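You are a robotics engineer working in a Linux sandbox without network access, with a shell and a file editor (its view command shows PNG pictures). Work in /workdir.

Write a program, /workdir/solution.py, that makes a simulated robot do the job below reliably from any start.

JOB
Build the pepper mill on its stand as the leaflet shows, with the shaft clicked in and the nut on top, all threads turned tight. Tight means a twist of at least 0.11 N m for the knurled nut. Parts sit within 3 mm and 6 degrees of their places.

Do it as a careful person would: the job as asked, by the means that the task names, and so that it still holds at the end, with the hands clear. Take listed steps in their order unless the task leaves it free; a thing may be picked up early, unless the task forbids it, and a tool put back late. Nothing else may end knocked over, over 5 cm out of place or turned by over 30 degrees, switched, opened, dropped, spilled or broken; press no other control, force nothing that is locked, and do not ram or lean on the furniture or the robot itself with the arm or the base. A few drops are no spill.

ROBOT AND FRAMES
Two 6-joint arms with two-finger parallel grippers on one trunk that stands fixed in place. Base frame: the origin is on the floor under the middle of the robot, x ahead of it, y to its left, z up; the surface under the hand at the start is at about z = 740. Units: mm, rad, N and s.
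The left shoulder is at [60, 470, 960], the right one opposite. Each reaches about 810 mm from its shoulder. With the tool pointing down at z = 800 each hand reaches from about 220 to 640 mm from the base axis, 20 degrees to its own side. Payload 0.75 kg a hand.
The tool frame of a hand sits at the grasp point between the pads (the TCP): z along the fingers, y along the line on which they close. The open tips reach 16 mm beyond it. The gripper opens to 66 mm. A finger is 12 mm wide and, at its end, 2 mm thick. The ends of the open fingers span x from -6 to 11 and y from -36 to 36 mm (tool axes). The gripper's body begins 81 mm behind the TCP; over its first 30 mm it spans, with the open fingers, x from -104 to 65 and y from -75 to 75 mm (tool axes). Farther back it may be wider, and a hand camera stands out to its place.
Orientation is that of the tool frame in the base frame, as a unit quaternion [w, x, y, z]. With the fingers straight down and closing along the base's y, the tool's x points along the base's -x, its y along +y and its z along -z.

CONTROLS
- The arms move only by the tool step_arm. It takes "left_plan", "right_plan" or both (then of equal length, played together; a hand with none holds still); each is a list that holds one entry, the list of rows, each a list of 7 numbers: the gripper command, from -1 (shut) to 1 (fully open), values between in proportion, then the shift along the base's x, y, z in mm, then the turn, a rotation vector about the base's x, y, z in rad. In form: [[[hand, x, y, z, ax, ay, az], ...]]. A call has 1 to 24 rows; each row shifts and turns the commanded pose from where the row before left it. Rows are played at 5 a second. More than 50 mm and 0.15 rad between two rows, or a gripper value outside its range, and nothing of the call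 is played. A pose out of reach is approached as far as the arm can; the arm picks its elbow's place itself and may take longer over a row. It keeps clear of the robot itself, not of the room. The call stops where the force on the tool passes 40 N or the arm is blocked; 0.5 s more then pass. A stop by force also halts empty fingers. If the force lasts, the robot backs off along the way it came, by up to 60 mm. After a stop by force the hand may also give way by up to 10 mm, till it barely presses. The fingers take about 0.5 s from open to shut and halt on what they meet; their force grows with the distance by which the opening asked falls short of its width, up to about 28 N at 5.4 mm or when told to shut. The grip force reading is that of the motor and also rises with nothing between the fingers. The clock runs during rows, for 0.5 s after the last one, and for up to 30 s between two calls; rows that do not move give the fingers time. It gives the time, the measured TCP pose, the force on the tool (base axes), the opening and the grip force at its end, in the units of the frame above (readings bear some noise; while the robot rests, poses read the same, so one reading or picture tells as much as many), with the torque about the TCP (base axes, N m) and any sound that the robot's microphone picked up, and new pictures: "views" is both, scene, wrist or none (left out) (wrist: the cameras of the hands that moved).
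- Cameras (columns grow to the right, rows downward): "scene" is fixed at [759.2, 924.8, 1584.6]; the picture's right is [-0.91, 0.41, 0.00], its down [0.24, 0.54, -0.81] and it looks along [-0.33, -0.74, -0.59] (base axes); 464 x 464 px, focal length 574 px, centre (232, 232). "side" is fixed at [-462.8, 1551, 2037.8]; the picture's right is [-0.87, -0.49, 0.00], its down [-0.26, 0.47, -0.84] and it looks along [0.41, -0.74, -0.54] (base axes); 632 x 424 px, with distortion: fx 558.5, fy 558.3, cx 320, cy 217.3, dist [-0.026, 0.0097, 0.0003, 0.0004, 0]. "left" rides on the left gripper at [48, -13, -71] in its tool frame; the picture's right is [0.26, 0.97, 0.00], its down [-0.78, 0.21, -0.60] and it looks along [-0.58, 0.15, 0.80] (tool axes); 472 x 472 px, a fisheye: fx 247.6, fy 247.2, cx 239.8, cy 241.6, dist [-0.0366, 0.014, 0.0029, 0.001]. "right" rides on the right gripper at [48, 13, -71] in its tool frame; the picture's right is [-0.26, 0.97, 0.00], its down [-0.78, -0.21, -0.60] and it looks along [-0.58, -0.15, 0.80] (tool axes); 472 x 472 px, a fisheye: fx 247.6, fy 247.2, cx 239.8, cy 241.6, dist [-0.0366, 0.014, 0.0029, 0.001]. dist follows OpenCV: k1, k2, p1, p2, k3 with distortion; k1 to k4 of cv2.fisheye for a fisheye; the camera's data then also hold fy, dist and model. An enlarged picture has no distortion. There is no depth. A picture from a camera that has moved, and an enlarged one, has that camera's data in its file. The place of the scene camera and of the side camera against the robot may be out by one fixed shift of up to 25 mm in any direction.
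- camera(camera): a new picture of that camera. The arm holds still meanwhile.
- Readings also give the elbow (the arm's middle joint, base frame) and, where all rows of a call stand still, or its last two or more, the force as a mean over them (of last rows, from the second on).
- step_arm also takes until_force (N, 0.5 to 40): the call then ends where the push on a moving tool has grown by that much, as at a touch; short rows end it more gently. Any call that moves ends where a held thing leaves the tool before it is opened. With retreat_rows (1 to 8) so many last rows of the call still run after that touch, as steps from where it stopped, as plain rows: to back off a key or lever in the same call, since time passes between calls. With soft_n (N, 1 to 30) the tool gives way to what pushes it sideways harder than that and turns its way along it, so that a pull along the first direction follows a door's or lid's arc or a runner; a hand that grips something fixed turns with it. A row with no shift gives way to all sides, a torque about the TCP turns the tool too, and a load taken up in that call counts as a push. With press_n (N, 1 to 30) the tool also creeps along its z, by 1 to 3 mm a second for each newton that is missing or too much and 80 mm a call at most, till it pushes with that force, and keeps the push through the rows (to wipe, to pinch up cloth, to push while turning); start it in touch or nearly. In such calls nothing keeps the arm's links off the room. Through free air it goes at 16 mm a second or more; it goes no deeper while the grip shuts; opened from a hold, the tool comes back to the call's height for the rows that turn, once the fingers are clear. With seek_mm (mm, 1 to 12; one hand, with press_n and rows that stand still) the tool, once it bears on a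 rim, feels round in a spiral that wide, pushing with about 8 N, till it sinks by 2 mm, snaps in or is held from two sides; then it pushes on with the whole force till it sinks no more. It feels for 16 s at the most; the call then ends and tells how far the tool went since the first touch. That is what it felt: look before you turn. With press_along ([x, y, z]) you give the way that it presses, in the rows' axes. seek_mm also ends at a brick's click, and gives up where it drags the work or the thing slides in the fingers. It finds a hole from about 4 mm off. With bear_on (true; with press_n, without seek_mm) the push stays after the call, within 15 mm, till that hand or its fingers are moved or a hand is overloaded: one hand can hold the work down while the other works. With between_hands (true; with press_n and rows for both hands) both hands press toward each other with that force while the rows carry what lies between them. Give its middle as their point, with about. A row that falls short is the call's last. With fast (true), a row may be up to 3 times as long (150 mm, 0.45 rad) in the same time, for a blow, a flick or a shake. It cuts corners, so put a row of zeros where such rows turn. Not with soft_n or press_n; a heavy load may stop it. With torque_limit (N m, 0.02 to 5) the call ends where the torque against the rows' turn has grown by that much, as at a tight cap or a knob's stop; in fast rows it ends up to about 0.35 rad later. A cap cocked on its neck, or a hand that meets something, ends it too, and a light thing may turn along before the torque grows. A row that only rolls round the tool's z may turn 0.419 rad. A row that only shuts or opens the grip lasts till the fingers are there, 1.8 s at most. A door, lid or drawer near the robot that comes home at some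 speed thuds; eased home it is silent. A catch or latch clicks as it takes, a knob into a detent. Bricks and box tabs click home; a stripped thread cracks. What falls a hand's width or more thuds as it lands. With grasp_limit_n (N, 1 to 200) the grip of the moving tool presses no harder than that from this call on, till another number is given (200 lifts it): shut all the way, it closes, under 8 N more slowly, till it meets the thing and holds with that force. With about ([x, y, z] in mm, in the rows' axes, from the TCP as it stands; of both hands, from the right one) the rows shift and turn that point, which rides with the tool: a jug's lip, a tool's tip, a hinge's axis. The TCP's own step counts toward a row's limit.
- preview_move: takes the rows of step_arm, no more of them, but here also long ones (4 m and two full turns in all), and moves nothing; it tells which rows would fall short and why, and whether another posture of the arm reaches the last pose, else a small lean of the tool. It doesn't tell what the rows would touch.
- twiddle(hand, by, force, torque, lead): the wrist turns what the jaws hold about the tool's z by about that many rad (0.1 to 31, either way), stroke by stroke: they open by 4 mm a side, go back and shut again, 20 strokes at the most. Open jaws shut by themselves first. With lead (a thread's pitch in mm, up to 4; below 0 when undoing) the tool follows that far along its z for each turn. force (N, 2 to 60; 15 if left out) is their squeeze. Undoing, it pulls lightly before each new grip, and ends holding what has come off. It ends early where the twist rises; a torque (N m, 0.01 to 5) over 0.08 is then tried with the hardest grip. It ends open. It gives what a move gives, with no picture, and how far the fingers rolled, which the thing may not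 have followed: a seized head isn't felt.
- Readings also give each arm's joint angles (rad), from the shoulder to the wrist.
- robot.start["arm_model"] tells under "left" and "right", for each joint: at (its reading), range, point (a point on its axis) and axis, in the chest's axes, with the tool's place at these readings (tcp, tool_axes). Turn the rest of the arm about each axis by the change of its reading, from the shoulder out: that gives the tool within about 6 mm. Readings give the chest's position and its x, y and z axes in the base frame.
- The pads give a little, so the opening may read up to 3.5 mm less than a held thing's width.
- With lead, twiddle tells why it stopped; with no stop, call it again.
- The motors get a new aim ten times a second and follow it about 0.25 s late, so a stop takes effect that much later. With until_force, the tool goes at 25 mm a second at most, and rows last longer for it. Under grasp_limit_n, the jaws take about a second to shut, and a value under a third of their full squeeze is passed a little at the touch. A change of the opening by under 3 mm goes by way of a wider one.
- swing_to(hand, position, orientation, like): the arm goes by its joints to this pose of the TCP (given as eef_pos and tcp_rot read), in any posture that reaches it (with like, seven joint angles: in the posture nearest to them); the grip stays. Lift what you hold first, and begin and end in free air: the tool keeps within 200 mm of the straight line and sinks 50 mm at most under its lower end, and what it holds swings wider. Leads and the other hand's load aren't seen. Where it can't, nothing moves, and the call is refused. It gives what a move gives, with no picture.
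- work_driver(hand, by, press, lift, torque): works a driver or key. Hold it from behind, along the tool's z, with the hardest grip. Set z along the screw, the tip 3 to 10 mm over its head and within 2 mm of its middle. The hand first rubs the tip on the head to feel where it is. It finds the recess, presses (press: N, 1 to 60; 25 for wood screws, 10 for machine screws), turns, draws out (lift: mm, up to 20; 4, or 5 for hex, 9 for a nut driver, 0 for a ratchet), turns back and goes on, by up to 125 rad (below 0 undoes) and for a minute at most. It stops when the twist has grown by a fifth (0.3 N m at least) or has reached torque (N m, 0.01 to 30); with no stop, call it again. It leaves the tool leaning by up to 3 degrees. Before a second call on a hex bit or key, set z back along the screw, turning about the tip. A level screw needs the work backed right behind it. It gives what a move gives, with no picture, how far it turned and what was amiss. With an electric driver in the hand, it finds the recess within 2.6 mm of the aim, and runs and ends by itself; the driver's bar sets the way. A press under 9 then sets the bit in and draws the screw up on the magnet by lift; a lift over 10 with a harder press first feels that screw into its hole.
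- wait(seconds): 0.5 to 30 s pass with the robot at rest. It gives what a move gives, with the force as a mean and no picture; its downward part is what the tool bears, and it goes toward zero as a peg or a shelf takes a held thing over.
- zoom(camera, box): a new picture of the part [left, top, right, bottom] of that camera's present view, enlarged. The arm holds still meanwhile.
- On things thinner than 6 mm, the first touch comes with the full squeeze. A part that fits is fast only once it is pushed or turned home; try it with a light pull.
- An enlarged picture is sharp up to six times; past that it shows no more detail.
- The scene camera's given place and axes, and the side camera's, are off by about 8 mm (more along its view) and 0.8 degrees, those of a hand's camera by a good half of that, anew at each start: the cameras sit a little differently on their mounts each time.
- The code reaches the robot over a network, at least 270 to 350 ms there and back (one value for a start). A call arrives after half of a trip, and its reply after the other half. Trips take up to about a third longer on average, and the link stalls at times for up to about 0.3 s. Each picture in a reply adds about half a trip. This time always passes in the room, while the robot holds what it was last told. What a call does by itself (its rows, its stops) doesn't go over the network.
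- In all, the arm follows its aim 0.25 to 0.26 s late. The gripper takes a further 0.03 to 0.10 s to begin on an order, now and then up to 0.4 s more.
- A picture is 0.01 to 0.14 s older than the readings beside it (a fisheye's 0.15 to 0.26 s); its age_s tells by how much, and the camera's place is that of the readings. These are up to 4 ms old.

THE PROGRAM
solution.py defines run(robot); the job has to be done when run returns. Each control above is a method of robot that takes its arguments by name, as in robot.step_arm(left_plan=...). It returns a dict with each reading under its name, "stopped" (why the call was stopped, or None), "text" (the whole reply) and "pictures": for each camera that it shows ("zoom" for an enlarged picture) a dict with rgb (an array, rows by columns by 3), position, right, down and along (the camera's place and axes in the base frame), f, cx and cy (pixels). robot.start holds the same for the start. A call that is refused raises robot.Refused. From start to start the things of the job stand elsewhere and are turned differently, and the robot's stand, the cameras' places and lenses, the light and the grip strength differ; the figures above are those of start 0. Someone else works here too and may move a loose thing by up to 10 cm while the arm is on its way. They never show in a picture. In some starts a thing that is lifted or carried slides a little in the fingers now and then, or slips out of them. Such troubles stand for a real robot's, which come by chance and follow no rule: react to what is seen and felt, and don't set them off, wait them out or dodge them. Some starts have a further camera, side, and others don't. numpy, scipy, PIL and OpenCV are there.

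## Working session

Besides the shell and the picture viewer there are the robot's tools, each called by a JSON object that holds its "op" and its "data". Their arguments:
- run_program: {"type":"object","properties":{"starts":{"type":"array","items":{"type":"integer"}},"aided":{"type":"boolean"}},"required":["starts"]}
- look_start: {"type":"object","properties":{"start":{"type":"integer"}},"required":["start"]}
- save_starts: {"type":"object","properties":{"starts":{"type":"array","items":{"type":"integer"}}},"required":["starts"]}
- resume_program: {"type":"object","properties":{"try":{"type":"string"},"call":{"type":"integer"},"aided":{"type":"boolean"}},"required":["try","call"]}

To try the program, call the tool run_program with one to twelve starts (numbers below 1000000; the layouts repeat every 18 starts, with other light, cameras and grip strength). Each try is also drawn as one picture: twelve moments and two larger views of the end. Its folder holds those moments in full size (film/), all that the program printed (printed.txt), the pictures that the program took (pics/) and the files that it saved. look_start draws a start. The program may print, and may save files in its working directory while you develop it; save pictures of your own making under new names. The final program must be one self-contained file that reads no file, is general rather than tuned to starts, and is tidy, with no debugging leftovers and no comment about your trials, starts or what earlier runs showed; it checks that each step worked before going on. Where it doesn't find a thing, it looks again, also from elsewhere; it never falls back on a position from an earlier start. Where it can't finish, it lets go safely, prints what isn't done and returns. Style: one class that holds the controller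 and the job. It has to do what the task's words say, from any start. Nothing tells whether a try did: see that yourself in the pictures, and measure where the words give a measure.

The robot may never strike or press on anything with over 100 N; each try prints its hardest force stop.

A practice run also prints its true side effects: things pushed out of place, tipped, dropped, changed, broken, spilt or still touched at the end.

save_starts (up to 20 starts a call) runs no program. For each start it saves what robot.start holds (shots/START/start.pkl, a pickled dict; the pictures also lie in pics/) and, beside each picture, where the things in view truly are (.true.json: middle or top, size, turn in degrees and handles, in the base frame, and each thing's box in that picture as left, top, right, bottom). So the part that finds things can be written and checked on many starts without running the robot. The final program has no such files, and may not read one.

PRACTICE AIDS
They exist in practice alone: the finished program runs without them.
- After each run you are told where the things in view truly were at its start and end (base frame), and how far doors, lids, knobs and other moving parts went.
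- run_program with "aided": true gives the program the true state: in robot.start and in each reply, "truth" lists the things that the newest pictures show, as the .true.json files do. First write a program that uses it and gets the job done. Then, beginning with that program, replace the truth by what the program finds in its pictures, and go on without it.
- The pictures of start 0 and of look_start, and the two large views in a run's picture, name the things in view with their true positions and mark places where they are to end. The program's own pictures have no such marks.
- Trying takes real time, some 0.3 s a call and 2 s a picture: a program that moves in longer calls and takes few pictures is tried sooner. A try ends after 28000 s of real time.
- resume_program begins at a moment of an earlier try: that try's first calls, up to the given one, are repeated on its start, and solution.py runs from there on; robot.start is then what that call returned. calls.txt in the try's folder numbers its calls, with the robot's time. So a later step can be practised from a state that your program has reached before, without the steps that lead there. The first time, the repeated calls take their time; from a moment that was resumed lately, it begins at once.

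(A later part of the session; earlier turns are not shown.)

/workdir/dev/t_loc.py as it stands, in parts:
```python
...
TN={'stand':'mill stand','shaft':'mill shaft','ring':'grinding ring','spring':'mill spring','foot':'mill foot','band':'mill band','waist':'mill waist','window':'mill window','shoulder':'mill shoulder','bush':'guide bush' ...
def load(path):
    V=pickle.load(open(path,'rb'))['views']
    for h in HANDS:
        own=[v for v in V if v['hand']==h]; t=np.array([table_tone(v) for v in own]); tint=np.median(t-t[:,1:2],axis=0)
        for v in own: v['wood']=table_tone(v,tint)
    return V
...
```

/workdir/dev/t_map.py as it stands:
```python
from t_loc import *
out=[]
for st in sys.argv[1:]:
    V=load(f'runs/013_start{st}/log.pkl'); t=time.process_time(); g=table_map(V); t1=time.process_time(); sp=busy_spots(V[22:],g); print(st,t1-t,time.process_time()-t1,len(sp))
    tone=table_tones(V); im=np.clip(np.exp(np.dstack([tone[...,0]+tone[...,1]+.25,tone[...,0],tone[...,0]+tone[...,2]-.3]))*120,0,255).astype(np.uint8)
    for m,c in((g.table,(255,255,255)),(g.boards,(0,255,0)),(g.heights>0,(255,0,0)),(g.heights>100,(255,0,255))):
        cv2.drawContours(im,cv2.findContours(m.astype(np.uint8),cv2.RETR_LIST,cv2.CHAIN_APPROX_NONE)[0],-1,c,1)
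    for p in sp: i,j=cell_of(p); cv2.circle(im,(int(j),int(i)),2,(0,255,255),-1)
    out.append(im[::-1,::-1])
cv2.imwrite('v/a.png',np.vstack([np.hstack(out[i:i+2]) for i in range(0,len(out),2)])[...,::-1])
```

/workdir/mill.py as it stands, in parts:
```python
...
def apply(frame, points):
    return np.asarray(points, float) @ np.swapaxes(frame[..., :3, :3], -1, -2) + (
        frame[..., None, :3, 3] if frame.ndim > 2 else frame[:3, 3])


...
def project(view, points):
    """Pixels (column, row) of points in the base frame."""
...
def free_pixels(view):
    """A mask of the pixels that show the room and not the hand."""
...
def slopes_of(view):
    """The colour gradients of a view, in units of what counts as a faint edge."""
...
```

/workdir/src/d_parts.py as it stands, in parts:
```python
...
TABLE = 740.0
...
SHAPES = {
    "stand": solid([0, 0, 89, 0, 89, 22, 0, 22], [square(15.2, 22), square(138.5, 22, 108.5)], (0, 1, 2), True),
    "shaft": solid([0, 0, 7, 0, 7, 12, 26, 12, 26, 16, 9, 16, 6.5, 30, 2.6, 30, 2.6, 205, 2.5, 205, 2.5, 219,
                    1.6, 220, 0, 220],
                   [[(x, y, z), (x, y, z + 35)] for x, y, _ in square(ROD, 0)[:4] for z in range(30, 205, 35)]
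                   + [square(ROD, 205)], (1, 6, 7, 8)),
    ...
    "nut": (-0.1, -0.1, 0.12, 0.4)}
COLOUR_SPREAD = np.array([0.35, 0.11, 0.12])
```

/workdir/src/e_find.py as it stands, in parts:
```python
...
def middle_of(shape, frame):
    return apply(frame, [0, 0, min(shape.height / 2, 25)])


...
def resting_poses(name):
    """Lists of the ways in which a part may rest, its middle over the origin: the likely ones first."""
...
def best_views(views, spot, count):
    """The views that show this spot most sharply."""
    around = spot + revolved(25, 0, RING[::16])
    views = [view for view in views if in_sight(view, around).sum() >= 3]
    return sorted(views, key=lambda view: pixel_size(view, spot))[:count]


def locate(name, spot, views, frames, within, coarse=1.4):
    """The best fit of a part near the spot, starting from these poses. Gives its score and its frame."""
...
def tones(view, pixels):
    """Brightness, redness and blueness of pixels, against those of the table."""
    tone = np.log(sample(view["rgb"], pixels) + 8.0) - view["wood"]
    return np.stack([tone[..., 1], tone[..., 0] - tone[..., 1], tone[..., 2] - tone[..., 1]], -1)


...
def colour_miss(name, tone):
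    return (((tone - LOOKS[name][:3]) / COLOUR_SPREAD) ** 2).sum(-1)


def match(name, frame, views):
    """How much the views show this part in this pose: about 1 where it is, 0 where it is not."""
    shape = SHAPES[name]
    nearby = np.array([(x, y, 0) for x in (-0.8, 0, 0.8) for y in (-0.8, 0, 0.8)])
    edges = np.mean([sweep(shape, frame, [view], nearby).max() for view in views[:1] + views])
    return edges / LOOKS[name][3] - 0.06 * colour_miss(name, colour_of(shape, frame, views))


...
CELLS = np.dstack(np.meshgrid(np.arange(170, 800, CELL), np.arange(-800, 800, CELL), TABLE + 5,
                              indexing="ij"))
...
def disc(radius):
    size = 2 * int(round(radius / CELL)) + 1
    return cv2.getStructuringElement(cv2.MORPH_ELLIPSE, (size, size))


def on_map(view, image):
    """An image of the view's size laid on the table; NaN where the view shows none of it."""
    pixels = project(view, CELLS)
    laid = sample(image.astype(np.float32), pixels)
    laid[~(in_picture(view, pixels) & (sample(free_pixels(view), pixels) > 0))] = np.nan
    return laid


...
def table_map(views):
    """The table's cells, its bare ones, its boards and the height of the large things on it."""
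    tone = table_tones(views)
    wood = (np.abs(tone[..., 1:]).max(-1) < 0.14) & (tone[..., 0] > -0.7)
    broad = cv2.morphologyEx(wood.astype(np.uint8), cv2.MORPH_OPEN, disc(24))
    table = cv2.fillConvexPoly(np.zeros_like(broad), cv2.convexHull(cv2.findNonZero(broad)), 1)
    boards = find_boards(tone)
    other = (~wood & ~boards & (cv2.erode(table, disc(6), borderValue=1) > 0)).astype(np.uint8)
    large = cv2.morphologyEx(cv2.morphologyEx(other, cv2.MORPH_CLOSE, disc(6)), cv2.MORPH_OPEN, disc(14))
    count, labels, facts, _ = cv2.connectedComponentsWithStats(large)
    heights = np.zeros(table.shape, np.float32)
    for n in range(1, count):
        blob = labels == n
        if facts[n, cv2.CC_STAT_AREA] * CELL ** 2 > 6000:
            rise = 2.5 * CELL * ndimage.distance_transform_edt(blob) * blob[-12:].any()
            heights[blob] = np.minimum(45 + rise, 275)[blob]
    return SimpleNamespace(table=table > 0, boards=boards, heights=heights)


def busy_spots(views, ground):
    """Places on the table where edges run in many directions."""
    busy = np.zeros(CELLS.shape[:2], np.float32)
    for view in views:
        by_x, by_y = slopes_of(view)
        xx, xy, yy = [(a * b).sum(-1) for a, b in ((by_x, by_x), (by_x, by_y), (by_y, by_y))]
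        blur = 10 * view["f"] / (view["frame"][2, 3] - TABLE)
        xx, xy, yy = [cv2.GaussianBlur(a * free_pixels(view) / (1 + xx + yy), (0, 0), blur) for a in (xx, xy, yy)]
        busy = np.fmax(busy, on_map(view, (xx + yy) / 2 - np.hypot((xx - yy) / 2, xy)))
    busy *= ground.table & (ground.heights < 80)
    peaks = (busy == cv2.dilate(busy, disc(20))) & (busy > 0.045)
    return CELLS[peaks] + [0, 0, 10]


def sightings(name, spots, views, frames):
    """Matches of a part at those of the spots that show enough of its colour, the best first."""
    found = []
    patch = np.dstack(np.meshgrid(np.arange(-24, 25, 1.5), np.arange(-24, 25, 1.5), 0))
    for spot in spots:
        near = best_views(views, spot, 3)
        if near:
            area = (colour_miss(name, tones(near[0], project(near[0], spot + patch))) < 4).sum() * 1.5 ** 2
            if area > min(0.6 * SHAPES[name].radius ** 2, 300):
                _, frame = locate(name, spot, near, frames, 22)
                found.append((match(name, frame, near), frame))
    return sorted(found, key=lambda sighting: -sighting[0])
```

View /workdir/v/a.png

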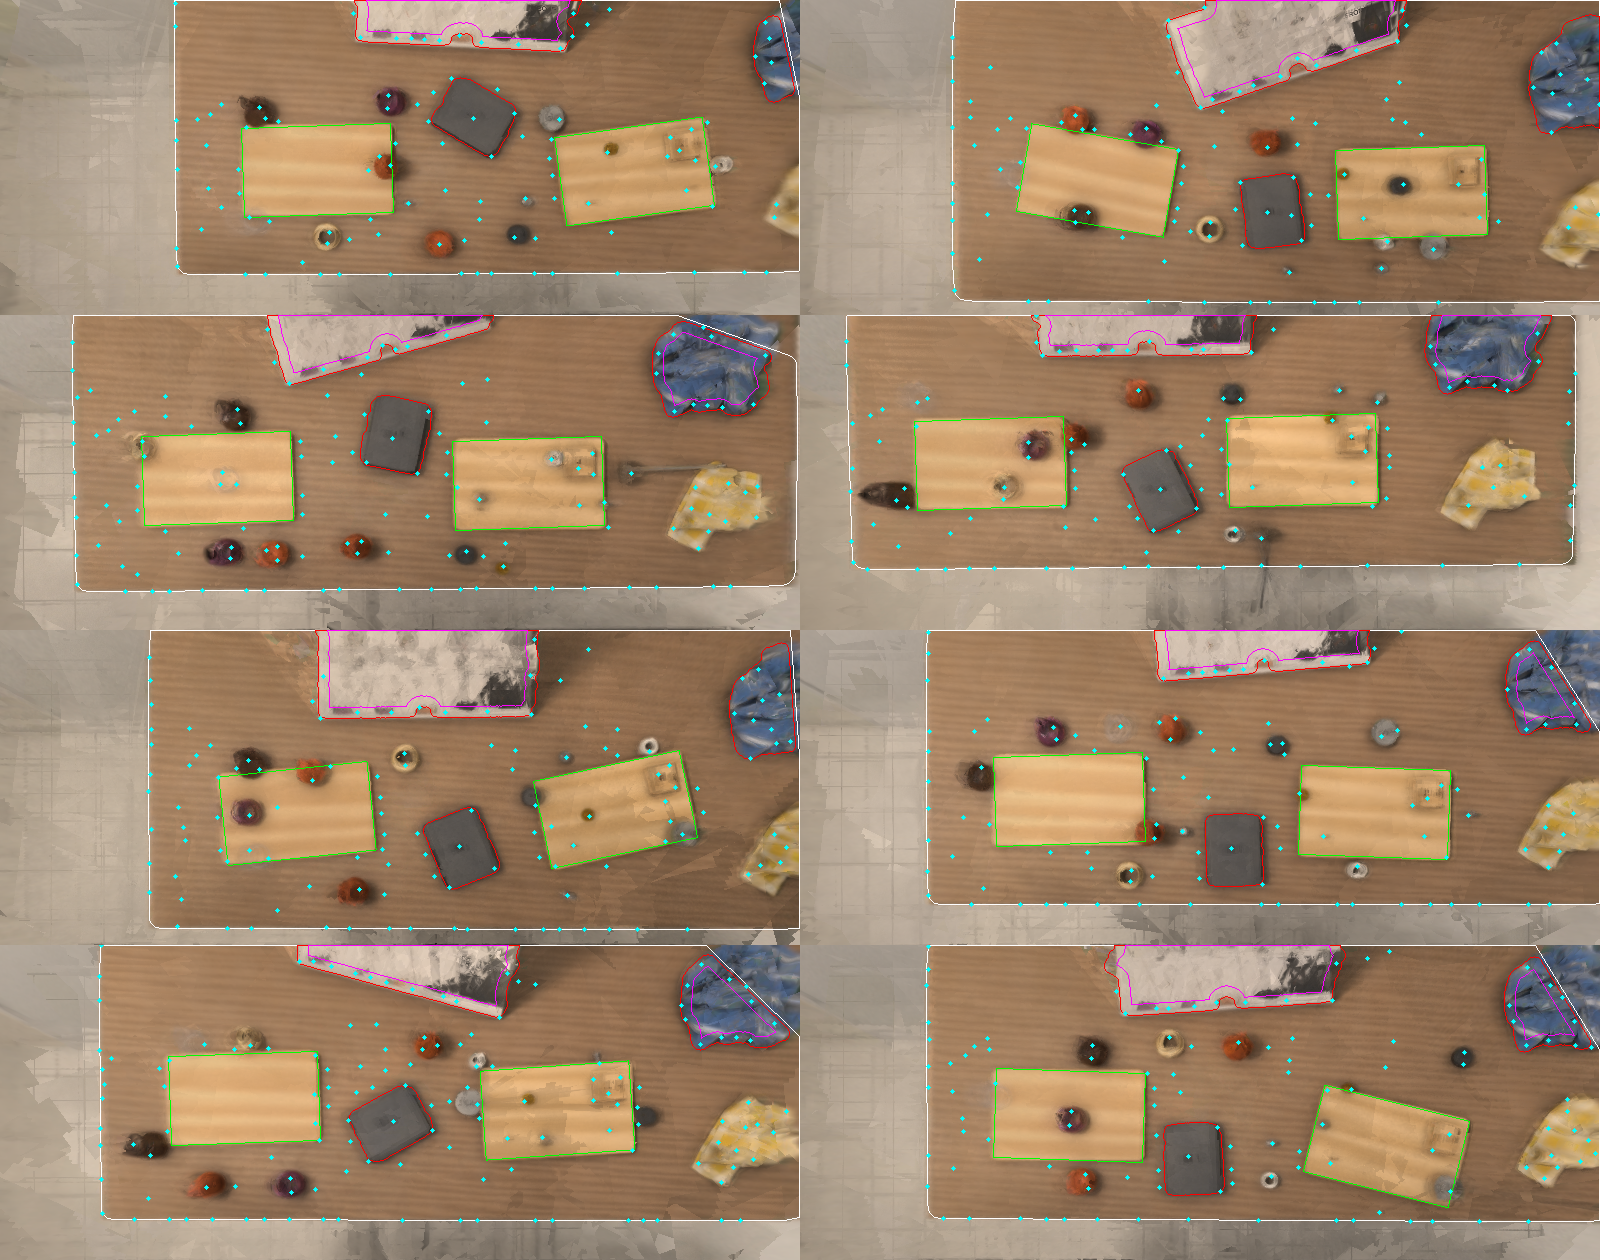

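```bash
cd /workdir; python3 - <<'E'
s=open('src/e_find.py').read()
s=s.replace("    other = (~wood & ~boards & (cv2.erode","    other = ((~wood | (tone[..., 0] > 0.33)) & ~boards & (cv2.erode")
s=s.replace("""    peaks = (busy == cv2.dilate(busy, disc(20))) & (busy > 0.045)
    return CELLS[peaks] + [0, 0, 10]""","""    peaks = (busy == cv2.dilate(busy, disc(20))) & (busy > 0.03)
    order = np.argsort(-busy[peaks])
    return CELLS[peaks][order] + [0, 0, 10], busy[peaks][order]""")
s=s.replace("busy = np.zeros(CELLS.shape[:2], np.float32)\n    for view in views:","busy = np.full(CELLS.shape[:2], np.nan, np.float32)\n    for view in views:")
s=s.replace("a * free_pixels(view) / (1 + xx + yy)","a * free_pixels(view) / (2 + xx + yy)")
s=s.replace("    busy *= ground.table & (ground.heights < 80)\n","    busy = np.nan_to_num(busy) * (cv2.erode(ground.table.astype(np.uint8), disc(8)) & (ground.heights < 50))\n")
open('src/e_find.py','w').write(s)
E
cat > dev/t_map2.py <<'E'
from t_loc import *
for st in sys.argv[1:]:
    V=load(f'runs/013_start{st}/log.pkl'); g=table_map(V); sp,val=busy_spots(V[22:],g); T=V[-1]['truth']; o=[]
    for n,tn in TN.items():
        c=np.array(T[tn]['centre'])
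        if n=='shaft': c=np.array({'5':[480,-460,760],'7':[355,-125,760]}.get(st,c))
        d=np.linalg.norm(sp[:,:2]-c[:2],axis=1); k=np.flatnonzero(d<24); o.append('%s %s'%(n[:4],'%d:%.2f/%d'%(k[0],val[k[0]],d[k[0]]) if len(k) else 'NONE%d'%d.min()))
    print(st,len(sp),(val>.06).sum(),(g.heights>0).sum()*4,' '.join(o))
E
python3 dev/t_map2.py 0 1 5 7 8 9 11 16
```

```text
0 93 75 66916 stan 35:0.18/5 shaf 10:0.28/14 ring 3:0.34/8 spri 13:0.25/4 foot 4:0.32/16 band 8:0.30/14 wais 2:0.34/11 wind 19:0.22/16 shou 0:0.39/12 bush 28:0.19/4 plat 5:0.32/6 head 7:0.30/4 nut 11:0.28/12
1 96 74 112080 stan 34:0.18/8 shaf NONE30 ring 5:0.36/13 spri 23:0.24/6 foot 0:0.40/17 band 7:0.33/17 wais 4:0.36/12 wind 38:0.16/23 shou 12:0.30/11 bush 6:0.34/15 plat 3:0.37/5 head 16:0.28/10 nut 10:0.31/5
5 118 91 99572 stan 29:0.17/10 shaf 10:0.29/4 ring 0:0.36/9 spri 14:0.27/10 foot 11:0.29/12 band 1:0.34/17 wais 6:0.32/10 wind 89:0.06/16 shou 8:0.31/12 bush 35:0.15/9 plat 3:0.34/10 head 5:0.32/12 nut 4:0.33/4
7 102 72 96460 stan 27:0.21/3 shaf 8:0.34/4 ring 5:0.35/8 spri 20:0.26/3 foot 1:0.37/17 band NONE24 wais 16:0.27/16 wind 56:0.09/17 shou 2:0.36/21 bush 32:0.18/14 plat 0:0.38/1 head 18:0.27/11 nut 17:0.27/8
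8 114 89 117072 stan 33:0.18/7 shaf 20:0.23/8 ring 0:0.36/5 spri 23:0.21/3 foot 7:0.32/13 band 4:0.34/17 wais 2:0.35/11 wind 41:0.16/15 shou 1:0.35/3 bush 9:0.30/15 plat 3:0.34/6 head 11:0.29/5 nut 5:0.33/7
9 92 70 82420 stan 27:0.17/6 shaf 19:0.20/1 ring 2:0.37/10 spri 12:0.26/5 foot 0:0.41/23 band 5:0.33/13 wais 1:0.37/10 wind 33:0.15/15 shou 11:0.27/16 bush 20:0.20/17 plat 3:0.36/7 head 7:0.30/13 nut 8:0.29/2
11 110 87 95512 stan 20:0.23/9 shaf 12:0.27/14 ring 4:0.34/6 spri 11:0.27/10 foot 1:0.39/19 band 22:0.23/4 wais 7:0.31/12 wind 46:0.14/18 shou 0:0.41/13 bush 10:0.28/17 plat 5:0.34/6 head 6:0.34/13 nut 16:0.25/9
16 106 85 105968 stan 26:0.19/11 shaf NONE25 ring 5:0.32/9 spri 22:0.23/9 foot 2:0.36/6 band 7:0.31/15 wais 15:0.25/11 wind NONE34 shou 0:0.39/9 bush 11:0.27/13 plat 8:0.30/8 head 3:0.34/13 nut 10:0.28/6
```

```bash
cd /workdir; python3 - <<'E'
s=open('src/e_find.py').read()
a=s.index('def busy_spots'); b=s.index('def sightings')
s=s[:a]+'''def round_spots(views, ground):
    """Places on the table that edges run round, the clearest first."""
    roundness = np.zeros(CELLS.shape[:2], np.float32)
    for view in views:
        by_x, by_y = slopes_of(view)
        xx, xy, yy = [(a * b).sum(-1) for a, b in ((by_x, by_x), (by_x, by_y), (by_y, by_y))]
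        weight = free_pixels(view) / (0.25 + xx + yy)
        size = (view["frame"][2, 3] - TABLE - 20) / view["f"]
        y, x = np.indices((2 * int(32 / size) + 1,) * 2, np.float32) - int(32 / size)
        radius, angle = np.hypot(x, y) * size, 2 * np.arctan2(y, x)
        for inner, outer, gain in ((3, 9, 0.8), (7, 20, 1.0), (15, 30, 1.4)):
            ring = (radius > inner) & (radius < outer)
            response = sum(cv2.filter2D(field * weight, -1, wave * ring / ring.sum(), borderType=cv2.BORDER_CONSTANT)
                           for field, wave in ((xx - yy, np.cos(angle)), (2 * xy, np.sin(angle))))
            roundness = np.fmax(roundness, gain * on_map(view, response))
    roundness *= cv2.erode(ground.table.astype(np.uint8), disc(6)) & (ground.heights < 50)
    peaks = (roundness == cv2.dilate(roundness, disc(18))) & (roundness > 0.08)
    return CELLS[peaks][np.argsort(-roundness[peaks])] + [0, 0, 10], -np.sort(-roundness[peaks])


'''+s[b:]
open('src/e_find.py','w').write(s)
E
sed -i 's/busy_spots/round_spots/; s/val>.06/val>.2/' dev/t_map2.py dev/t_map.py; python3 dev/t_map2.py 0 1 5 7 8 9 11 16
```

```text
0 371 135 66916 stan 28:0.38/5 shaf 15:0.51/14 ring 2:0.95/6 spri 13:0.52/10 foot 3:0.92/12 band 1:0.99/2 wais 11:0.59/14 wind 10:0.63/6 shou 0:1.04/15 bush 4:0.91/3 plat 6:0.84/9 head 9:0.66/7 nut 8:0.67/10
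1 428 185 112080 stan 60:0.31/4 shaf 9:0.65/2 ring 10:0.64/1 spri 18:0.45/4 foot 0:1.10/15 band 2:1.00/5 wais 1:1.04/2 wind 11:0.63/2 shou 3:0.95/4 bush 4:0.91/10 plat 6:0.75/1 head 7:0.74/4 nut 13:0.59/4
5 459 165 99572 stan 58:0.32/14 shaf 13:0.48/16 ring 3:0.88/15 spri 14:0.46/10 foot 7:0.80/3 band 0:0.99/2 wais 2:0.97/5 wind 9:0.53/2 shou 1:0.99/1 bush 4:0.85/5 plat 6:0.80/6 head 5:0.84/6 nut 8:0.66/8
7 417 140 96460 stan 30:0.41/6 shaf 23:0.45/17 ring 1:0.95/2 spri 11:0.57/9 foot 4:0.86/5 band 0:0.96/10 wais 2:0.95/12 wind 12:0.57/7 shou 3:0.94/14 bush 9:0.64/9 plat 8:0.65/7 head 6:0.68/10 nut 13:0.56/5
8 431 146 117072 stan 36:0.35/5 shaf 15:0.44/17 ring 4:0.83/5 spri 8:0.59/1 foot 2:0.87/3 band 0:1.10/8 wais 1:1.06/4 wind 10:0.58/20 shou 3:0.85/13 bush 6:0.75/2 plat 5:0.81/6 head 7:0.62/9 nut 9:0.59/5
9 406 163 82420 stan 74:0.29/13 shaf 17:0.43/11 ring 5:0.83/2 spri 11:0.54/5 foot 1:1.01/7 band 0:1.03/2 wais 3:0.86/15 wind 6:0.71/5 shou 2:0.96/5 bush 4:0.84/8 plat 7:0.70/7 head 10:0.63/8 nut 8:0.68/7
11 422 187 95512 stan 21:0.43/5 shaf 10:0.61/1 ring 2:0.98/4 spri 168:0.21/10 foot 5:0.79/11 band 1:1.05/6 wais 3:0.95/15 wind 8:0.66/10 shou 0:1.06/5 bush 7:0.73/2 plat 4:0.84/2 head 6:0.77/5 nut 9:0.62/10
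16 392 142 105968 stan 57:0.30/8 shaf 12:0.57/2 ring 3:0.89/3 spri 11:0.57/11 foot 1:1.00/8 band 0:1.06/5 wais 2:0.96/7 wind 10:0.60/12 shou 4:0.82/10 bush 6:0.80/4 plat 9:0.66/2 head 7:0.79/7 nut 13:0.56/8
```

```bash
cd /workdir; python3 - <<'E'
s=open('src/e_find.py').read()
a=s.index('def round_spots'); b=s.index('def sightings')
s=s[:a]+'''def likely_spots(views, ground):
    """Places on the table that edges run round or crowd on, the clearest first."""
    clearness = np.zeros(CELLS.shape[:2], np.float32)
    for view in views:
        by_x, by_y = slopes_of(view)
        xx, xy, yy = [(a * b).sum(-1) * free_pixels(view) for a, b in ((by_x, by_x), (by_x, by_y), (by_y, by_y))]
        size = (view["frame"][2, 3] - TABLE - 20) / view["f"]
        y, x = np.indices((2 * int(32 / size) + 1,) * 2, np.float32) - int(32 / size)
        radius, angle = np.hypot(x, y) * size, 2 * np.arctan2(y, x)

        def mean_over(field, inner, outer, wave=1.0):
            ring = (radius >= inner) & (radius < outer)
            return cv2.filter2D(field, -1, wave * ring / ring.sum(), borderType=cv2.BORDER_CONSTANT)

        strong, power = (xx + yy) / (4 + xx + yy), 0.25 + xx + yy
        responses = [mean_over(strong, 0, 8) - mean_over(strong, 14, 22)]
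        for inner, outer, gain in ((3, 9, 0.8), (7, 20, 1.0), (15, 30, 1.4)):
            responses.append(gain * (mean_over((xx - yy) / power, inner, outer, np.cos(angle))
                                     + mean_over(2 * xy / power, inner, outer, np.sin(angle))))
        clearness = np.fmax(clearness, on_map(view, np.max(responses, axis=0)))
    clearness *= cv2.erode(ground.table.astype(np.uint8), disc(4)) & (ground.heights < 50)
    peaks = (clearness == cv2.dilate(clearness, disc(18))) & (clearness > 0.28)
    return CELLS[peaks][np.argsort(-clearness[peaks])][:45] + [0, 0, 10]


def sightings(name, spots, views, frames):
    """Matches of a part at those of the spots that show enough of its colour."""
    found = []
    patch = np.dstack(np.meshgrid(np.arange(-24, 25, 1.5), np.arange(-24, 25, 1.5), 0))
    for spot in spots:
        near = best_views(views, spot, 3)
        if near:
            area = (colour_miss(name, tones(near[0], project(near[0], spot + patch))) < 4).sum() * 1.5 ** 2
            if area > min(0.6 * SHAPES[name].radius ** 2, 300):
                _, frame = locate(name, spot, near, frames, 22)
                found.append((match(name, frame, near), name, frame))
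    return found


def covers(name, frame, spot, margin):
    """Whether the spot lies on this part, seen from above."""
    shape = SHAPES[name]
    reach = 52 if name == "stand" else shape.radius
    return np.linalg.norm((middle_of(shape, frame) - spot)[:2]) < reach + margin


def identify(names, spots, views, known):
    """Shares the spots out among the parts, the surest matches first. Gives each part's matches, best first."""
    taken, found = dict(known), []

    def vacant(spot, margin):
        return not any(covers(name, frame, spot, margin) for name, frame in taken.items())

    for group, stage, needed in ((DISTINCT, 0, 0.7), (DISTINCT, 1, 0.6), (names, 0, 0.8), (names, 1, 0.3)):
        for name in names:
            if name in group and name not in taken and stage < len(resting_poses(name)):
                found += sightings(name, [s for s in spots if vacant(s, 3)], views, resting_poses(name)[stage])
        found.sort(key=lambda sighting: -sighting[0])
        for score, name, frame in found:
            if score > needed and name not in taken and vacant(middle_of(SHAPES[name], frame), 4):
                taken[name] = frame
    matches = {}
    for name in names:
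        own = taken.pop(name, None)
        matches[name] = [(score, frame) for score, other, frame in found
                         if other == name and score > 0.3 and vacant(middle_of(SHAPES[name], frame), 4)]
        if own is not None:
            taken[name] = own
    return matches


'''
s=s.replace("    return SimpleNamespace(table=table > 0, boards=boards, heights=heights)","    return SimpleNamespace(table=table > 0, boards=boards, heights=heights, middles=middles)")
s=s.replace("    heights = np.zeros(table.shape, np.float32)\n","    heights, middles = np.zeros(table.shape, np.float32), []\n")
s=s.replace("            heights[blob] = np.minimum(45 + rise, 275)[blob]\n","            heights[blob] = np.minimum(45 + rise, 275)[blob]\n            middles.append(CELLS[blob].mean(0))\n")
open('src/e_find.py','w').write(s)
s=open('src/d_parts.py').read()
s=s.replace("COLOUR_SPREAD =",'DISTINCT = ("stand", "ring", "waist", "shoulder", "bush", "plate", "head")\nCOLOUR_SPREAD =')
open('src/d_parts.py','w').write(s)
E
cat > dev/t_id.py <<'E'
from t_loc import *
for st in sys.argv[2:]:
    V=load(f'runs/{sys.argv[1]}_start{st}/log.pkl')[:34]; t=time.process_time(); g=table_map(V); sp=list(likely_spots(V[22:],g))+g.middles; T=V[-1]['truth']; o=[]
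    M=identify(list(SHAPES),sp,V,{})
    for n,tn in TN.items():
        c=np.array(T[tn]['centre']); m=M[n]
        d=[np.linalg.norm((apply(F,[0,0,SHAPES[n].height/2])-c)[:2]) for s,F in m]
        other=[s for (s,F),e in zip(m,d) if e>15]
        o.append('%s %s%s'%(n[:4],'NONE' if not m else ('%.2f'%m[0][0] if d[0]<15 else 'WRONG%.2f/%d(%s)'%(m[0][0],d[0],[round(s,2) for (s,F),e in zip(m,d) if e<15][:1])),'(%.2f)'%other[0] if other else ''))
    print(st,len(sp),'%.0fs'%(time.process_time()-t),' '.join(o),flush=True)
E
(python3 dev/t_id.py 013 0 1 5 7 & python3 dev/t_id.py 013 8 9 11 16; wait)
```

```text
8 48 45s stan 0.87 shaf 0.96 ring 0.84 spri 0.86(0.50) foot 0.89 band WRONG0.65/72([])(0.65) wais 1.02 wind WRONG1.16/353([np.float64(0.71)])(1.16) shou 0.85 bush 0.84 plat 0.82 head 0.77 nut 0.94(0.42)
0 48 50s stan 0.92 shaf 1.22 ring 0.85 spri WRONG0.98/230([np.float64(0.93)])(0.98) foot 0.89 band WRONG0.70/766([])(0.70) wais 0.73(0.52) wind WRONG1.28/149([np.float64(0.74)])(1.28) shou 0.80 bush 0.88 plat 0.84 head 0.69 nut WRONG0.70/330([])(0.70)
9 49 58s stan 0.92(0.30) shaf 0.86(0.48) ring 0.93(0.36) spri 1.11(0.64) foot 0.96(0.49) band WRONG0.82/908([])(0.82) wais 1.09(0.74) wind WRONG1.37/287([np.float64(1.05)])(1.37) shou 0.94 bush 0.85(0.30) plat 0.84 head 0.78 nut 0.80(0.65)
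1 48 53s stan 0.88 shaf 1.04(0.33) ring 0.79(0.50) spri WRONG1.04/176([np.float64(0.66)])(1.04) foot 0.92(0.35) band WRONG0.68/563([])(0.68) wais 1.09 wind WRONG1.14/404([np.float64(0.8)])(1.14) shou 0.92 bush 0.79 plat 0.71 head 0.79 nut WRONG0.74/467([])(0.74)
11 49 52s stan 0.90 shaf 1.08(0.39) ring 0.89(0.32) spri WRONG0.87/198([])(0.87) foot 0.90(0.35) band WRONG0.78/178([])(0.78) wais 0.98 wind WRONG1.18/109([np.float64(0.75)])(1.18) shou 0.84 bush 0.85(0.32) plat 0.78(0.52) head 0.76 nut 0.72(0.59)
5 49 81s stan 0.81 shaf WRONG0.94/616([np.float64(0.64)])(0.94) ring 0.81(0.64) spri WRONG0.79/458([])(0.79) foot 0.88(0.36) band WRONG0.71/292([])(0.71) wais 0.72 wind WRONG1.05/176([np.float64(0.57)])(1.05) shou 0.91 bush 0.92 plat 0.79(0.57) head 0.81 nut 0.88(0.59)
16 49 57s stan 0.90 shaf 1.08(0.39) ring 0.86(0.44) spri 1.08(0.82) foot WRONG0.80/182([np.float64(0.77)])(0.80) band WRONG0.72/382([])(0.72) wais 1.23 wind WRONG1.29/359([np.float64(0.98)])(1.29) shou 0.82 bush 0.92 plat 0.69(0.43) head 0.66 nut WRONG0.75/461([np.float64(0.59)])(0.75)
7 49 64s stan 0.86 shaf WRONG0.74/739([np.float64(0.65)])(0.74) ring 0.92(0.47) spri 0.84(0.76) foot 0.96(0.36) band WRONG0.74/724([])(0.74) wais 0.90 wind WRONG1.17/244([np.float64(0.67)])(1.17) shou 0.82 bush 0.89 plat 0.82(0.39) head 0.78 nut 0.83(0.78)
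```

```bash
cd /workdir; ls; ls src dev runs; wc -l src/*.py dev/*.py
```

```text
dev
mill.py
pics
runs
shots
solution.py
src
start0
v
dev:
__pycache__
ba.py
base.py
devrun.py
fing.py
fric.py
kfit.py
kin.py
lay.py
lib.py
ortho.py
ov.py
ov2.py
prof.py
prof2.py
sheet.py
t_cal.py
t_cal2.py
t_id.py
t_loc.py
t_map.py
t_map2.py
tour.py

runs:
002_start13
003_start9
004_start9
005_start5
005_start9
006_start9
008_start0
008_start1
008_start11
008_start13
008_start14
008_start16
008_start2
008_start4
008_start5
008_start7
008_start8
008_start9
009_start9
010_start9
011_start9
012_start9
013_start0
013_start1
013_start11
013_start16
013_start5
013_start7
013_start8
013_start9

src:
a_geo.py
b_cal.py
c_shape.py
d_parts.py
e_find.py
m_ctl.py
  232 src/a_geo.py
  103 src/b_cal.py
  244 src/c_shape.py
   45 src/d_parts.py
  266 src/e_find.py
  211 src/m_ctl.py
   69 dev/ba.py
   62 dev/base.py
   29 dev/devrun.py
   17 dev/fing.py
   27 dev/fric.py
   37 dev/kfit.py
   27 dev/kin.py
   12 dev/lay.py
    7 dev/lib.py
   10 dev/ortho.py
   18 dev/ov.py
   17 dev/ov2.py
   62 dev/prof.py
   31 dev/prof2.py
   14 dev/sheet.py
   20 dev/t_cal.py
   22 dev/t_cal2.py
   10 dev/t_id.py
   19 dev/t_loc.py
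   10 dev/t_map.py
    8 dev/t_map2.py
   53 dev/tour.py
 1682 total
```

```bash
cd /workdir; cat src/a_geo.py src/b_cal.py
```

```text
"""Builds the pepper mill with two soft arms and their hand cameras.

Lengths are in mm. A pose is a 4 x 4 matrix in the base frame.
"""
import itertools
from types import SimpleNamespace

import cv2
import numpy as np
from scipy import ndimage
from scipy.spatial import ConvexHull
from scipy.spatial.transform import Rotation

HANDS = ("left", "right")
OTHER = {"left": "right", "right": "left"}
SIDE = {"left": -1.0, "right": 1.0}
UP = np.array([0.0, 0.0, 1.0])

# ------------------------------------------------------------------ geometry


def unit(v):
    v = np.asarray(v, float)
    return v / (np.linalg.norm(v, axis=-1, keepdims=True) + 1e-12)


def pose(place=(0, 0, 0), turn=(0, 0, 0)):
    """The pose with this place and this rotation vector."""
    out = np.eye(4)
    out[:3, :3] = cv2.Rodrigues(np.array(turn, float))[0]
    out[:3, 3] = place
    return out


def turn_of(frame):
    return Rotation.from_matrix(frame[..., :3, :3]).as_rotvec()


def spin(axis, angle):
    """Turns about a coordinate axis, one for each angle."""
    angle = np.asarray(angle, float)
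    out = np.zeros(angle.shape + (4, 4)) + np.eye(4)
    i, j = (axis + 1) % 3, (axis + 2) % 3
    out[..., i, i] = out[..., j, j] = np.cos(angle)
    out[..., j, i] = np.sin(angle)
    out[..., i, j] = -np.sin(angle)
    return out


def shift(x=0.0, y=0.0, z=0.0):
    out = np.eye(4)
    out[:3, 3] = x, y, z
    return out


def inverse(frame):
    return np.linalg.inv(frame)


def apply(frame, points):
    return np.asarray(points, float) @ np.swapaxes(frame[..., :3, :3], -1, -2) + (
        frame[..., None, :3, 3] if frame.ndim > 2 else frame[:3, 3])


def nudged(frame, step):
    """The frame shifted by step[:3] and turned about its own origin by step[3:]."""
    out = pose(turn=step[3:]) @ frame
    out[:3, 3] = frame[:3, 3] + step[:3]
    return out


def gap(start, end):
    """The step that nudges start to end."""
    return np.r_[end[:3, 3] - start[:3, 3], turn_of(end @ inverse(start))]


def between(start, end, count):
    step = gap(start, end)
    return np.array([nudged(start, step * k / count) for k in range(1, count + 1)])


def aligned(frame, axis):
    """The frame turned the shortest way till its z lies along the axis."""
    normal = np.cross(frame[:3, 2], unit(axis))
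    angle = np.arctan2(np.linalg.norm(normal), frame[:3, 2] @ unit(axis))
    normal = unit(normal) if np.linalg.norm(normal) > 1e-6 else frame[:3, 0]
    return nudged(frame, np.r_[0, 0, 0, normal * angle])


def lean_of(frame):
    return np.degrees(np.arccos(np.clip(frame[2, 2], -1, 1)))


def yaw_of(frame):
    return np.arctan2(frame[1, 0] - frame[0, 1], frame[0, 0] + frame[1, 1])


def wrap(angle, period=2 * np.pi):
    return (angle + period / 2) % period - period / 2


def skew(v):
    return np.cross(np.eye(3), v[..., None, :])


def hand_turn(heading, lean, camera_on_top=True):
    """Fingers down, then leant by so many degrees toward the heading (rad)."""
    down = spin(2, heading) @ spin(1, np.pi - np.radians(lean))
    return down @ spin(2, np.pi) if camera_on_top else down


# ------------------------------------------------------------------ the arms

UPPER_ARM = np.array([59.55, 0.0, 300.0])
FOREARM = 300.0
HAND_LENGTH = 199.7
JOINT_LOW = np.array([-3.054, -1.815, 0.035, -3.054, -1.832, -3.054])
JOINT_HIGH = np.array([3.054, 1.221, 3.106, 3.054, 2.199, 3.054])
MAX_OPENING = 66.0


def shoulder_of(hand):
    return np.array([60.0, -470.0 * SIDE[hand], 960.0])


def links(hand, q):
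    """Frames of the upper arm, the forearm, the wrist and the tool."""
    q = np.asarray(q, float)
    side = SIDE[hand]
    upper = shift(*shoulder_of(hand)) @ spin(2, side * q[..., 0]) @ spin(1, q[..., 1])
    fore = upper @ shift(*UPPER_ARM) @ spin(1, q[..., 2])
    wrist = fore @ shift(z=FOREARM) @ spin(2, side * q[..., 3]) @ spin(1, q[..., 4])
    return upper, fore, wrist, wrist @ spin(2, side * q[..., 5]) @ shift(z=HAND_LENGTH)


def forward(hand, q):
    return links(hand, q)[3]


def solve_joints(hand, tool, flip):
    """Joint angles for tool poses, with the wrist bent as flip (1 or -1) says; NaN out of reach."""
    side, length = SIDE[hand], np.linalg.norm(UPPER_ARM)
    crank = np.arctan2(UPPER_ARM[0], UPPER_ARM[2])
    wrist = tool[..., :3, 3] - tool[..., :3, 2] * HAND_LENGTH - shoulder_of(hand)
    cosine = ((wrist ** 2).sum(-1) - length ** 2 - FOREARM ** 2) / (2 * length * FOREARM)
    elbow = np.arccos(np.where(np.abs(cosine) < 1, cosine, np.nan))
    lift = np.arctan2(np.hypot(wrist[..., 0], wrist[..., 1]), wrist[..., 2])
    lift = lift - np.arctan2(FOREARM * np.sin(elbow), length + FOREARM * np.cos(elbow))
    yaw = np.arctan2(wrist[..., 1], wrist[..., 0])
    rest = spin(1, -lift - elbow) @ spin(2, -yaw) @ tool
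    return np.stack([
        side * yaw, lift - crank, elbow + crank,
        side * np.arctan2(flip * rest[..., 1, 2], flip * rest[..., 0, 2]),
        flip * np.arccos(np.clip(rest[..., 2, 2], -1, 1)),
        side * np.arctan2(flip * rest[..., 2, 1], -flip * rest[..., 2, 0])], -1)


def within_range(q, margin=0.08):
    return ((q > JOINT_LOW + margin) & (q < JOINT_HIGH - margin)).all(-1)


def loads(hand, q):
    """The lever of the hand's weight about each joint, in units of 100 mm."""
    upper, fore, wrist, tool = links(hand, q)
    weight = tool[..., :3, 3] - 100 * tool[..., :3, 2] - 30 * tool[..., :3, 0]
    hinges = [(upper, 1), (fore, 1), (fore, 2), (wrist, 1), (tool, 2)]
    levers = [np.cross(weight - f[..., :3, 3], f[..., :3, k])[..., 2] / 100 for f, k in hinges]
    return np.stack([0 * levers[0]] + levers, -1) * [1, 1, 1, SIDE[hand], 1, SIDE[hand]]


def dead_band(hand, q):
    """Middle and half width of the range in which each joint rests beside its command."""
    load = loads(hand, q)
    middle = load * [0, 4.4, 2.2, 2.0, 2.0, 2.0]
    half = np.abs(load) * [0, 3.9, 1.9, 0, 0, 0] + [2.3, 0, 0, 2.8, 4.0, 3.0]
    return middle / 1000, half / 1000


# ------------------------------------------------------------------ cameras


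def camera_frame(picture):
    frame = np.eye(4)
    u, _, v = np.linalg.svd(np.stack([picture[k] for k in ("right", "down", "along")], 1))
    frame[:3, :3] = u @ v
    frame[:3, 3] = picture["position"]
    return frame


def fisheye_radius(angle, dist):
    return angle * (1 + sum(k * angle ** (2 * n + 2) for n, k in enumerate(dist)))


def project(view, points):
    """Pixels (column, row) of points in the base frame."""
    frame = view["frame"]
    local = (np.asarray(points, float) - frame[:3, 3]) @ frame[:3, :3]
    if view.get("model") == "fisheye":
        off = np.linalg.norm(local[..., :2], axis=-1, keepdims=True) + 1e-9
        angle = np.minimum(np.arctan2(off, local[..., 2:]), 1.5)
        flat = local[..., :2] / off * fisheye_radius(angle, view["dist"])
    else:
        flat = local[..., :2] / np.maximum(local[..., 2:], 1e-3)
    return flat * [view["f"], view.get("fy", view["f"])] + [view["cx"] - 0.5, view["cy"] - 0.5]


def bearings(view, pixels):
    """Unit rays through pixels, in the camera's axes."""
    flat = np.asarray(pixels, float) - [view["cx"] - 0.5, view["cy"] - 0.5]
    flat = flat / [view["f"], view.get("fy", view["f"])]
    if view.get("model") != "fisheye":
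        return unit(np.concatenate([flat, np.ones_like(flat[..., :1])], -1))
    radius = np.linalg.norm(flat, axis=-1, keepdims=True) + 1e-9
    angle = radius
    for _ in range(6):
        angle = angle * radius / fisheye_radius(angle, view["dist"])
    return np.concatenate([flat / radius * np.sin(angle), np.cos(angle)], -1)


def on_plane(view, pixels, height):
    """Where the rays through pixels meet the level plane at this height."""
    eye = view["frame"][:3, 3]
    rays = bearings(view, pixels) @ view["frame"][:3, :3].T
    return eye + rays * (height - eye[2]) / np.minimum(rays[..., 2:], -1e-3)


def sample(image, pixels):
    """The image's values at pixels (an array of rows by columns by 2)."""
    return cv2.remap(image, pixels.astype(np.float32), None, cv2.INTER_LINEAR,
                     borderMode=cv2.BORDER_REPLICATE)


# ------------------------------------------------------------------ self-calibration

# An arm's errors: six joint zeros, the bend of five joints under load, the camera's mount.
ERROR_SPREAD = np.r_[np.radians([1, 1, 1, 3, 3, 3]), np.radians([0.05, 0.05, 0.1, 0.1, 0.1]),
                     4, 4, 4, np.radians([0.5, 0.5, 0.5])]


def true_joints(hand, q, errors):
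    return q + errors[:6] + loads(hand, q) * np.r_[0, errors[6:11]]


def true_camera(view, errors):
    """Where a hand's camera was for this view, given the errors of its arm."""
    hand, q = view["hand"], view["q"]
    tool = forward(hand, true_joints(hand, q, errors))
    return tool @ nudged(inverse(forward(hand, q)) @ view["read"], errors[11:])


def feature_tracks(views):
    """Rows of (view, point, ray in the camera's axes) for spots that several views show."""
    sift, matcher = cv2.SIFT_create(900, contrastThreshold=0.012), cv2.BFMatcher()
    rays, marks = [], []
    for view in views:
        spots, mark = sift.detectAndCompute(cv2.cvtColor(view["rgb"], cv2.COLOR_RGB2GRAY), view["free"])
        rays.append(bearings(view, np.array([s.pt for s in spots]) - 0.25))
        marks.append(np.sqrt(mark / mark.sum(1, keepdims=True)))
    group = {}

    def root(key):
        while group.setdefault(key, key) != key:
            key = group[key]
        return key

    for i, j in itertools.combinations(range(len(views)), 2):
        first, second = views[i]["read"], views[j]["read"]
        pairs = np.array([(a.queryIdx, a.trainIdx) for a, b in matcher.knnMatch(marks[i], marks[j], 2)
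                          if a.distance < 0.8 * b.distance], int).reshape(-1, 2)
        a, b = rays[i][pairs[:, 0]], rays[j][pairs[:, 1]]
        normal = unit(np.cross(second[:3, 3] - first[:3, 3], a @ first[:3, :3].T))
        near = np.abs((normal * (b @ second[:3, :3].T)).sum(1)) < 0.2
        if near.sum() < 14:
            continue
        a, b = a[near], b[near]
        good = cv2.findEssentialMat(a[:, :2] / a[:, 2:], b[:, :2] / b[:, 2:], np.eye(3),
                                    cv2.USAC_DEFAULT, 0.999, 0.003)[1]
        if good is not None and good.sum() >= 12:
            for u, v in pairs[near][good[:, 0] > 0]:
                group[root((i, u))] = root((j, v))
    tracks = {}
    for key in list(group):
        tracks.setdefault(root(key), []).append(key)
    tracks = [t for t in tracks.values() if len({i for i, _ in t}) == len(t)]
    return np.array([(i, n, *rays[i][u]) for n, t in enumerate(tracks) for i, u in t]).reshape(-1, 5)


def adjust_arms(views, tracks):
    """Bundle adjustment for both arms' errors.

    Gives the errors, their covariance, the points seen and how many of them fit each view.
    """
    seen, point = tracks[:, 0].astype(int), tracks[:, 1].astype(int)
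    size, count = len(ERROR_SPREAD), point.max() + 1
    spread = np.tile(ERROR_SPREAD, 2)
    errors = np.zeros(2 * size)

    def per_point(values):
        total = np.zeros((count,) + values.shape[1:])
        np.add.at(total, point, values)
        return total

    weight = np.ones(len(tracks))
    for tolerance in (0.05, 0.03, 0.02, 0.012, 0.008, 0.005, 0.004, 0.003, 0.002, 0.002, 0.002):
        frames, slopes = np.zeros((len(views), 4, 4)), np.zeros((len(views), 6, 2 * size))
        for n, view in enumerate(views):
            own = HANDS.index(view["hand"]) * size + np.arange(size)
            frames[n] = true_camera(view, errors[own])
            for k, change in zip(own, np.diag(ERROR_SPREAD) * 0.01):
                slopes[n, :, k] = gap(frames[n], true_camera(view, errors[own] + change)) * 100
        eyes = frames[seen, :3, 3]
        rays = np.einsum("nij,nj->ni", frames[seen, :3, :3], tracks[:, 2:])
        across = np.eye(3) - rays[:, :, None] * rays[:, None, :]
        reach = np.full(len(tracks), 500.0)
        for _ in range(3):
            pull = across * (weight / reach ** 2 + 1e-14)[:, None, None]
            points = np.linalg.solve(per_point(pull) + 1e-16 * np.eye(3), per_point(pull @ eyes[:, :, None]))[..., 0]
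            reach = np.maximum(np.linalg.norm(points[point] - eyes, axis=1), 100)
            miss = unit(points[point] - eyes) - rays
            weight = 1 / (1 + (miss ** 2).sum(1) / tolerance ** 2) ** 2
        by_point = across / reach[:, None, None]
        by_error = -by_point @ slopes[seen, :3] + skew(rays) @ slopes[seen, 3:]
        trust = (weight / max(tolerance, 0.003) ** 2)[:, None, None]
        own = np.linalg.inv(per_point(by_point @ by_point * trust) + 1e-8 * np.eye(3))
        mixed = per_point(by_point @ by_error * trust)
        reduced = by_error - by_point @ (own @ mixed)[point]
        reduced, rest = [(x * np.sqrt(trust)).reshape(len(tracks) * 3, -1) for x in (reduced, miss[:, :, None])]
        covariance = np.linalg.inv(reduced.T @ reduced + np.eye(2 * size))
        errors -= spread * (covariance @ (reduced.T @ rest[:, 0] + errors / spread))
    fits = weight > 0.25
    firm = np.bincount(point[fits], minlength=count) >= 3
    return (dict(zip(HANDS, errors.reshape(2, size))), covariance, points[firm],
            np.bincount(seen[fits], minlength=len(views)))
```

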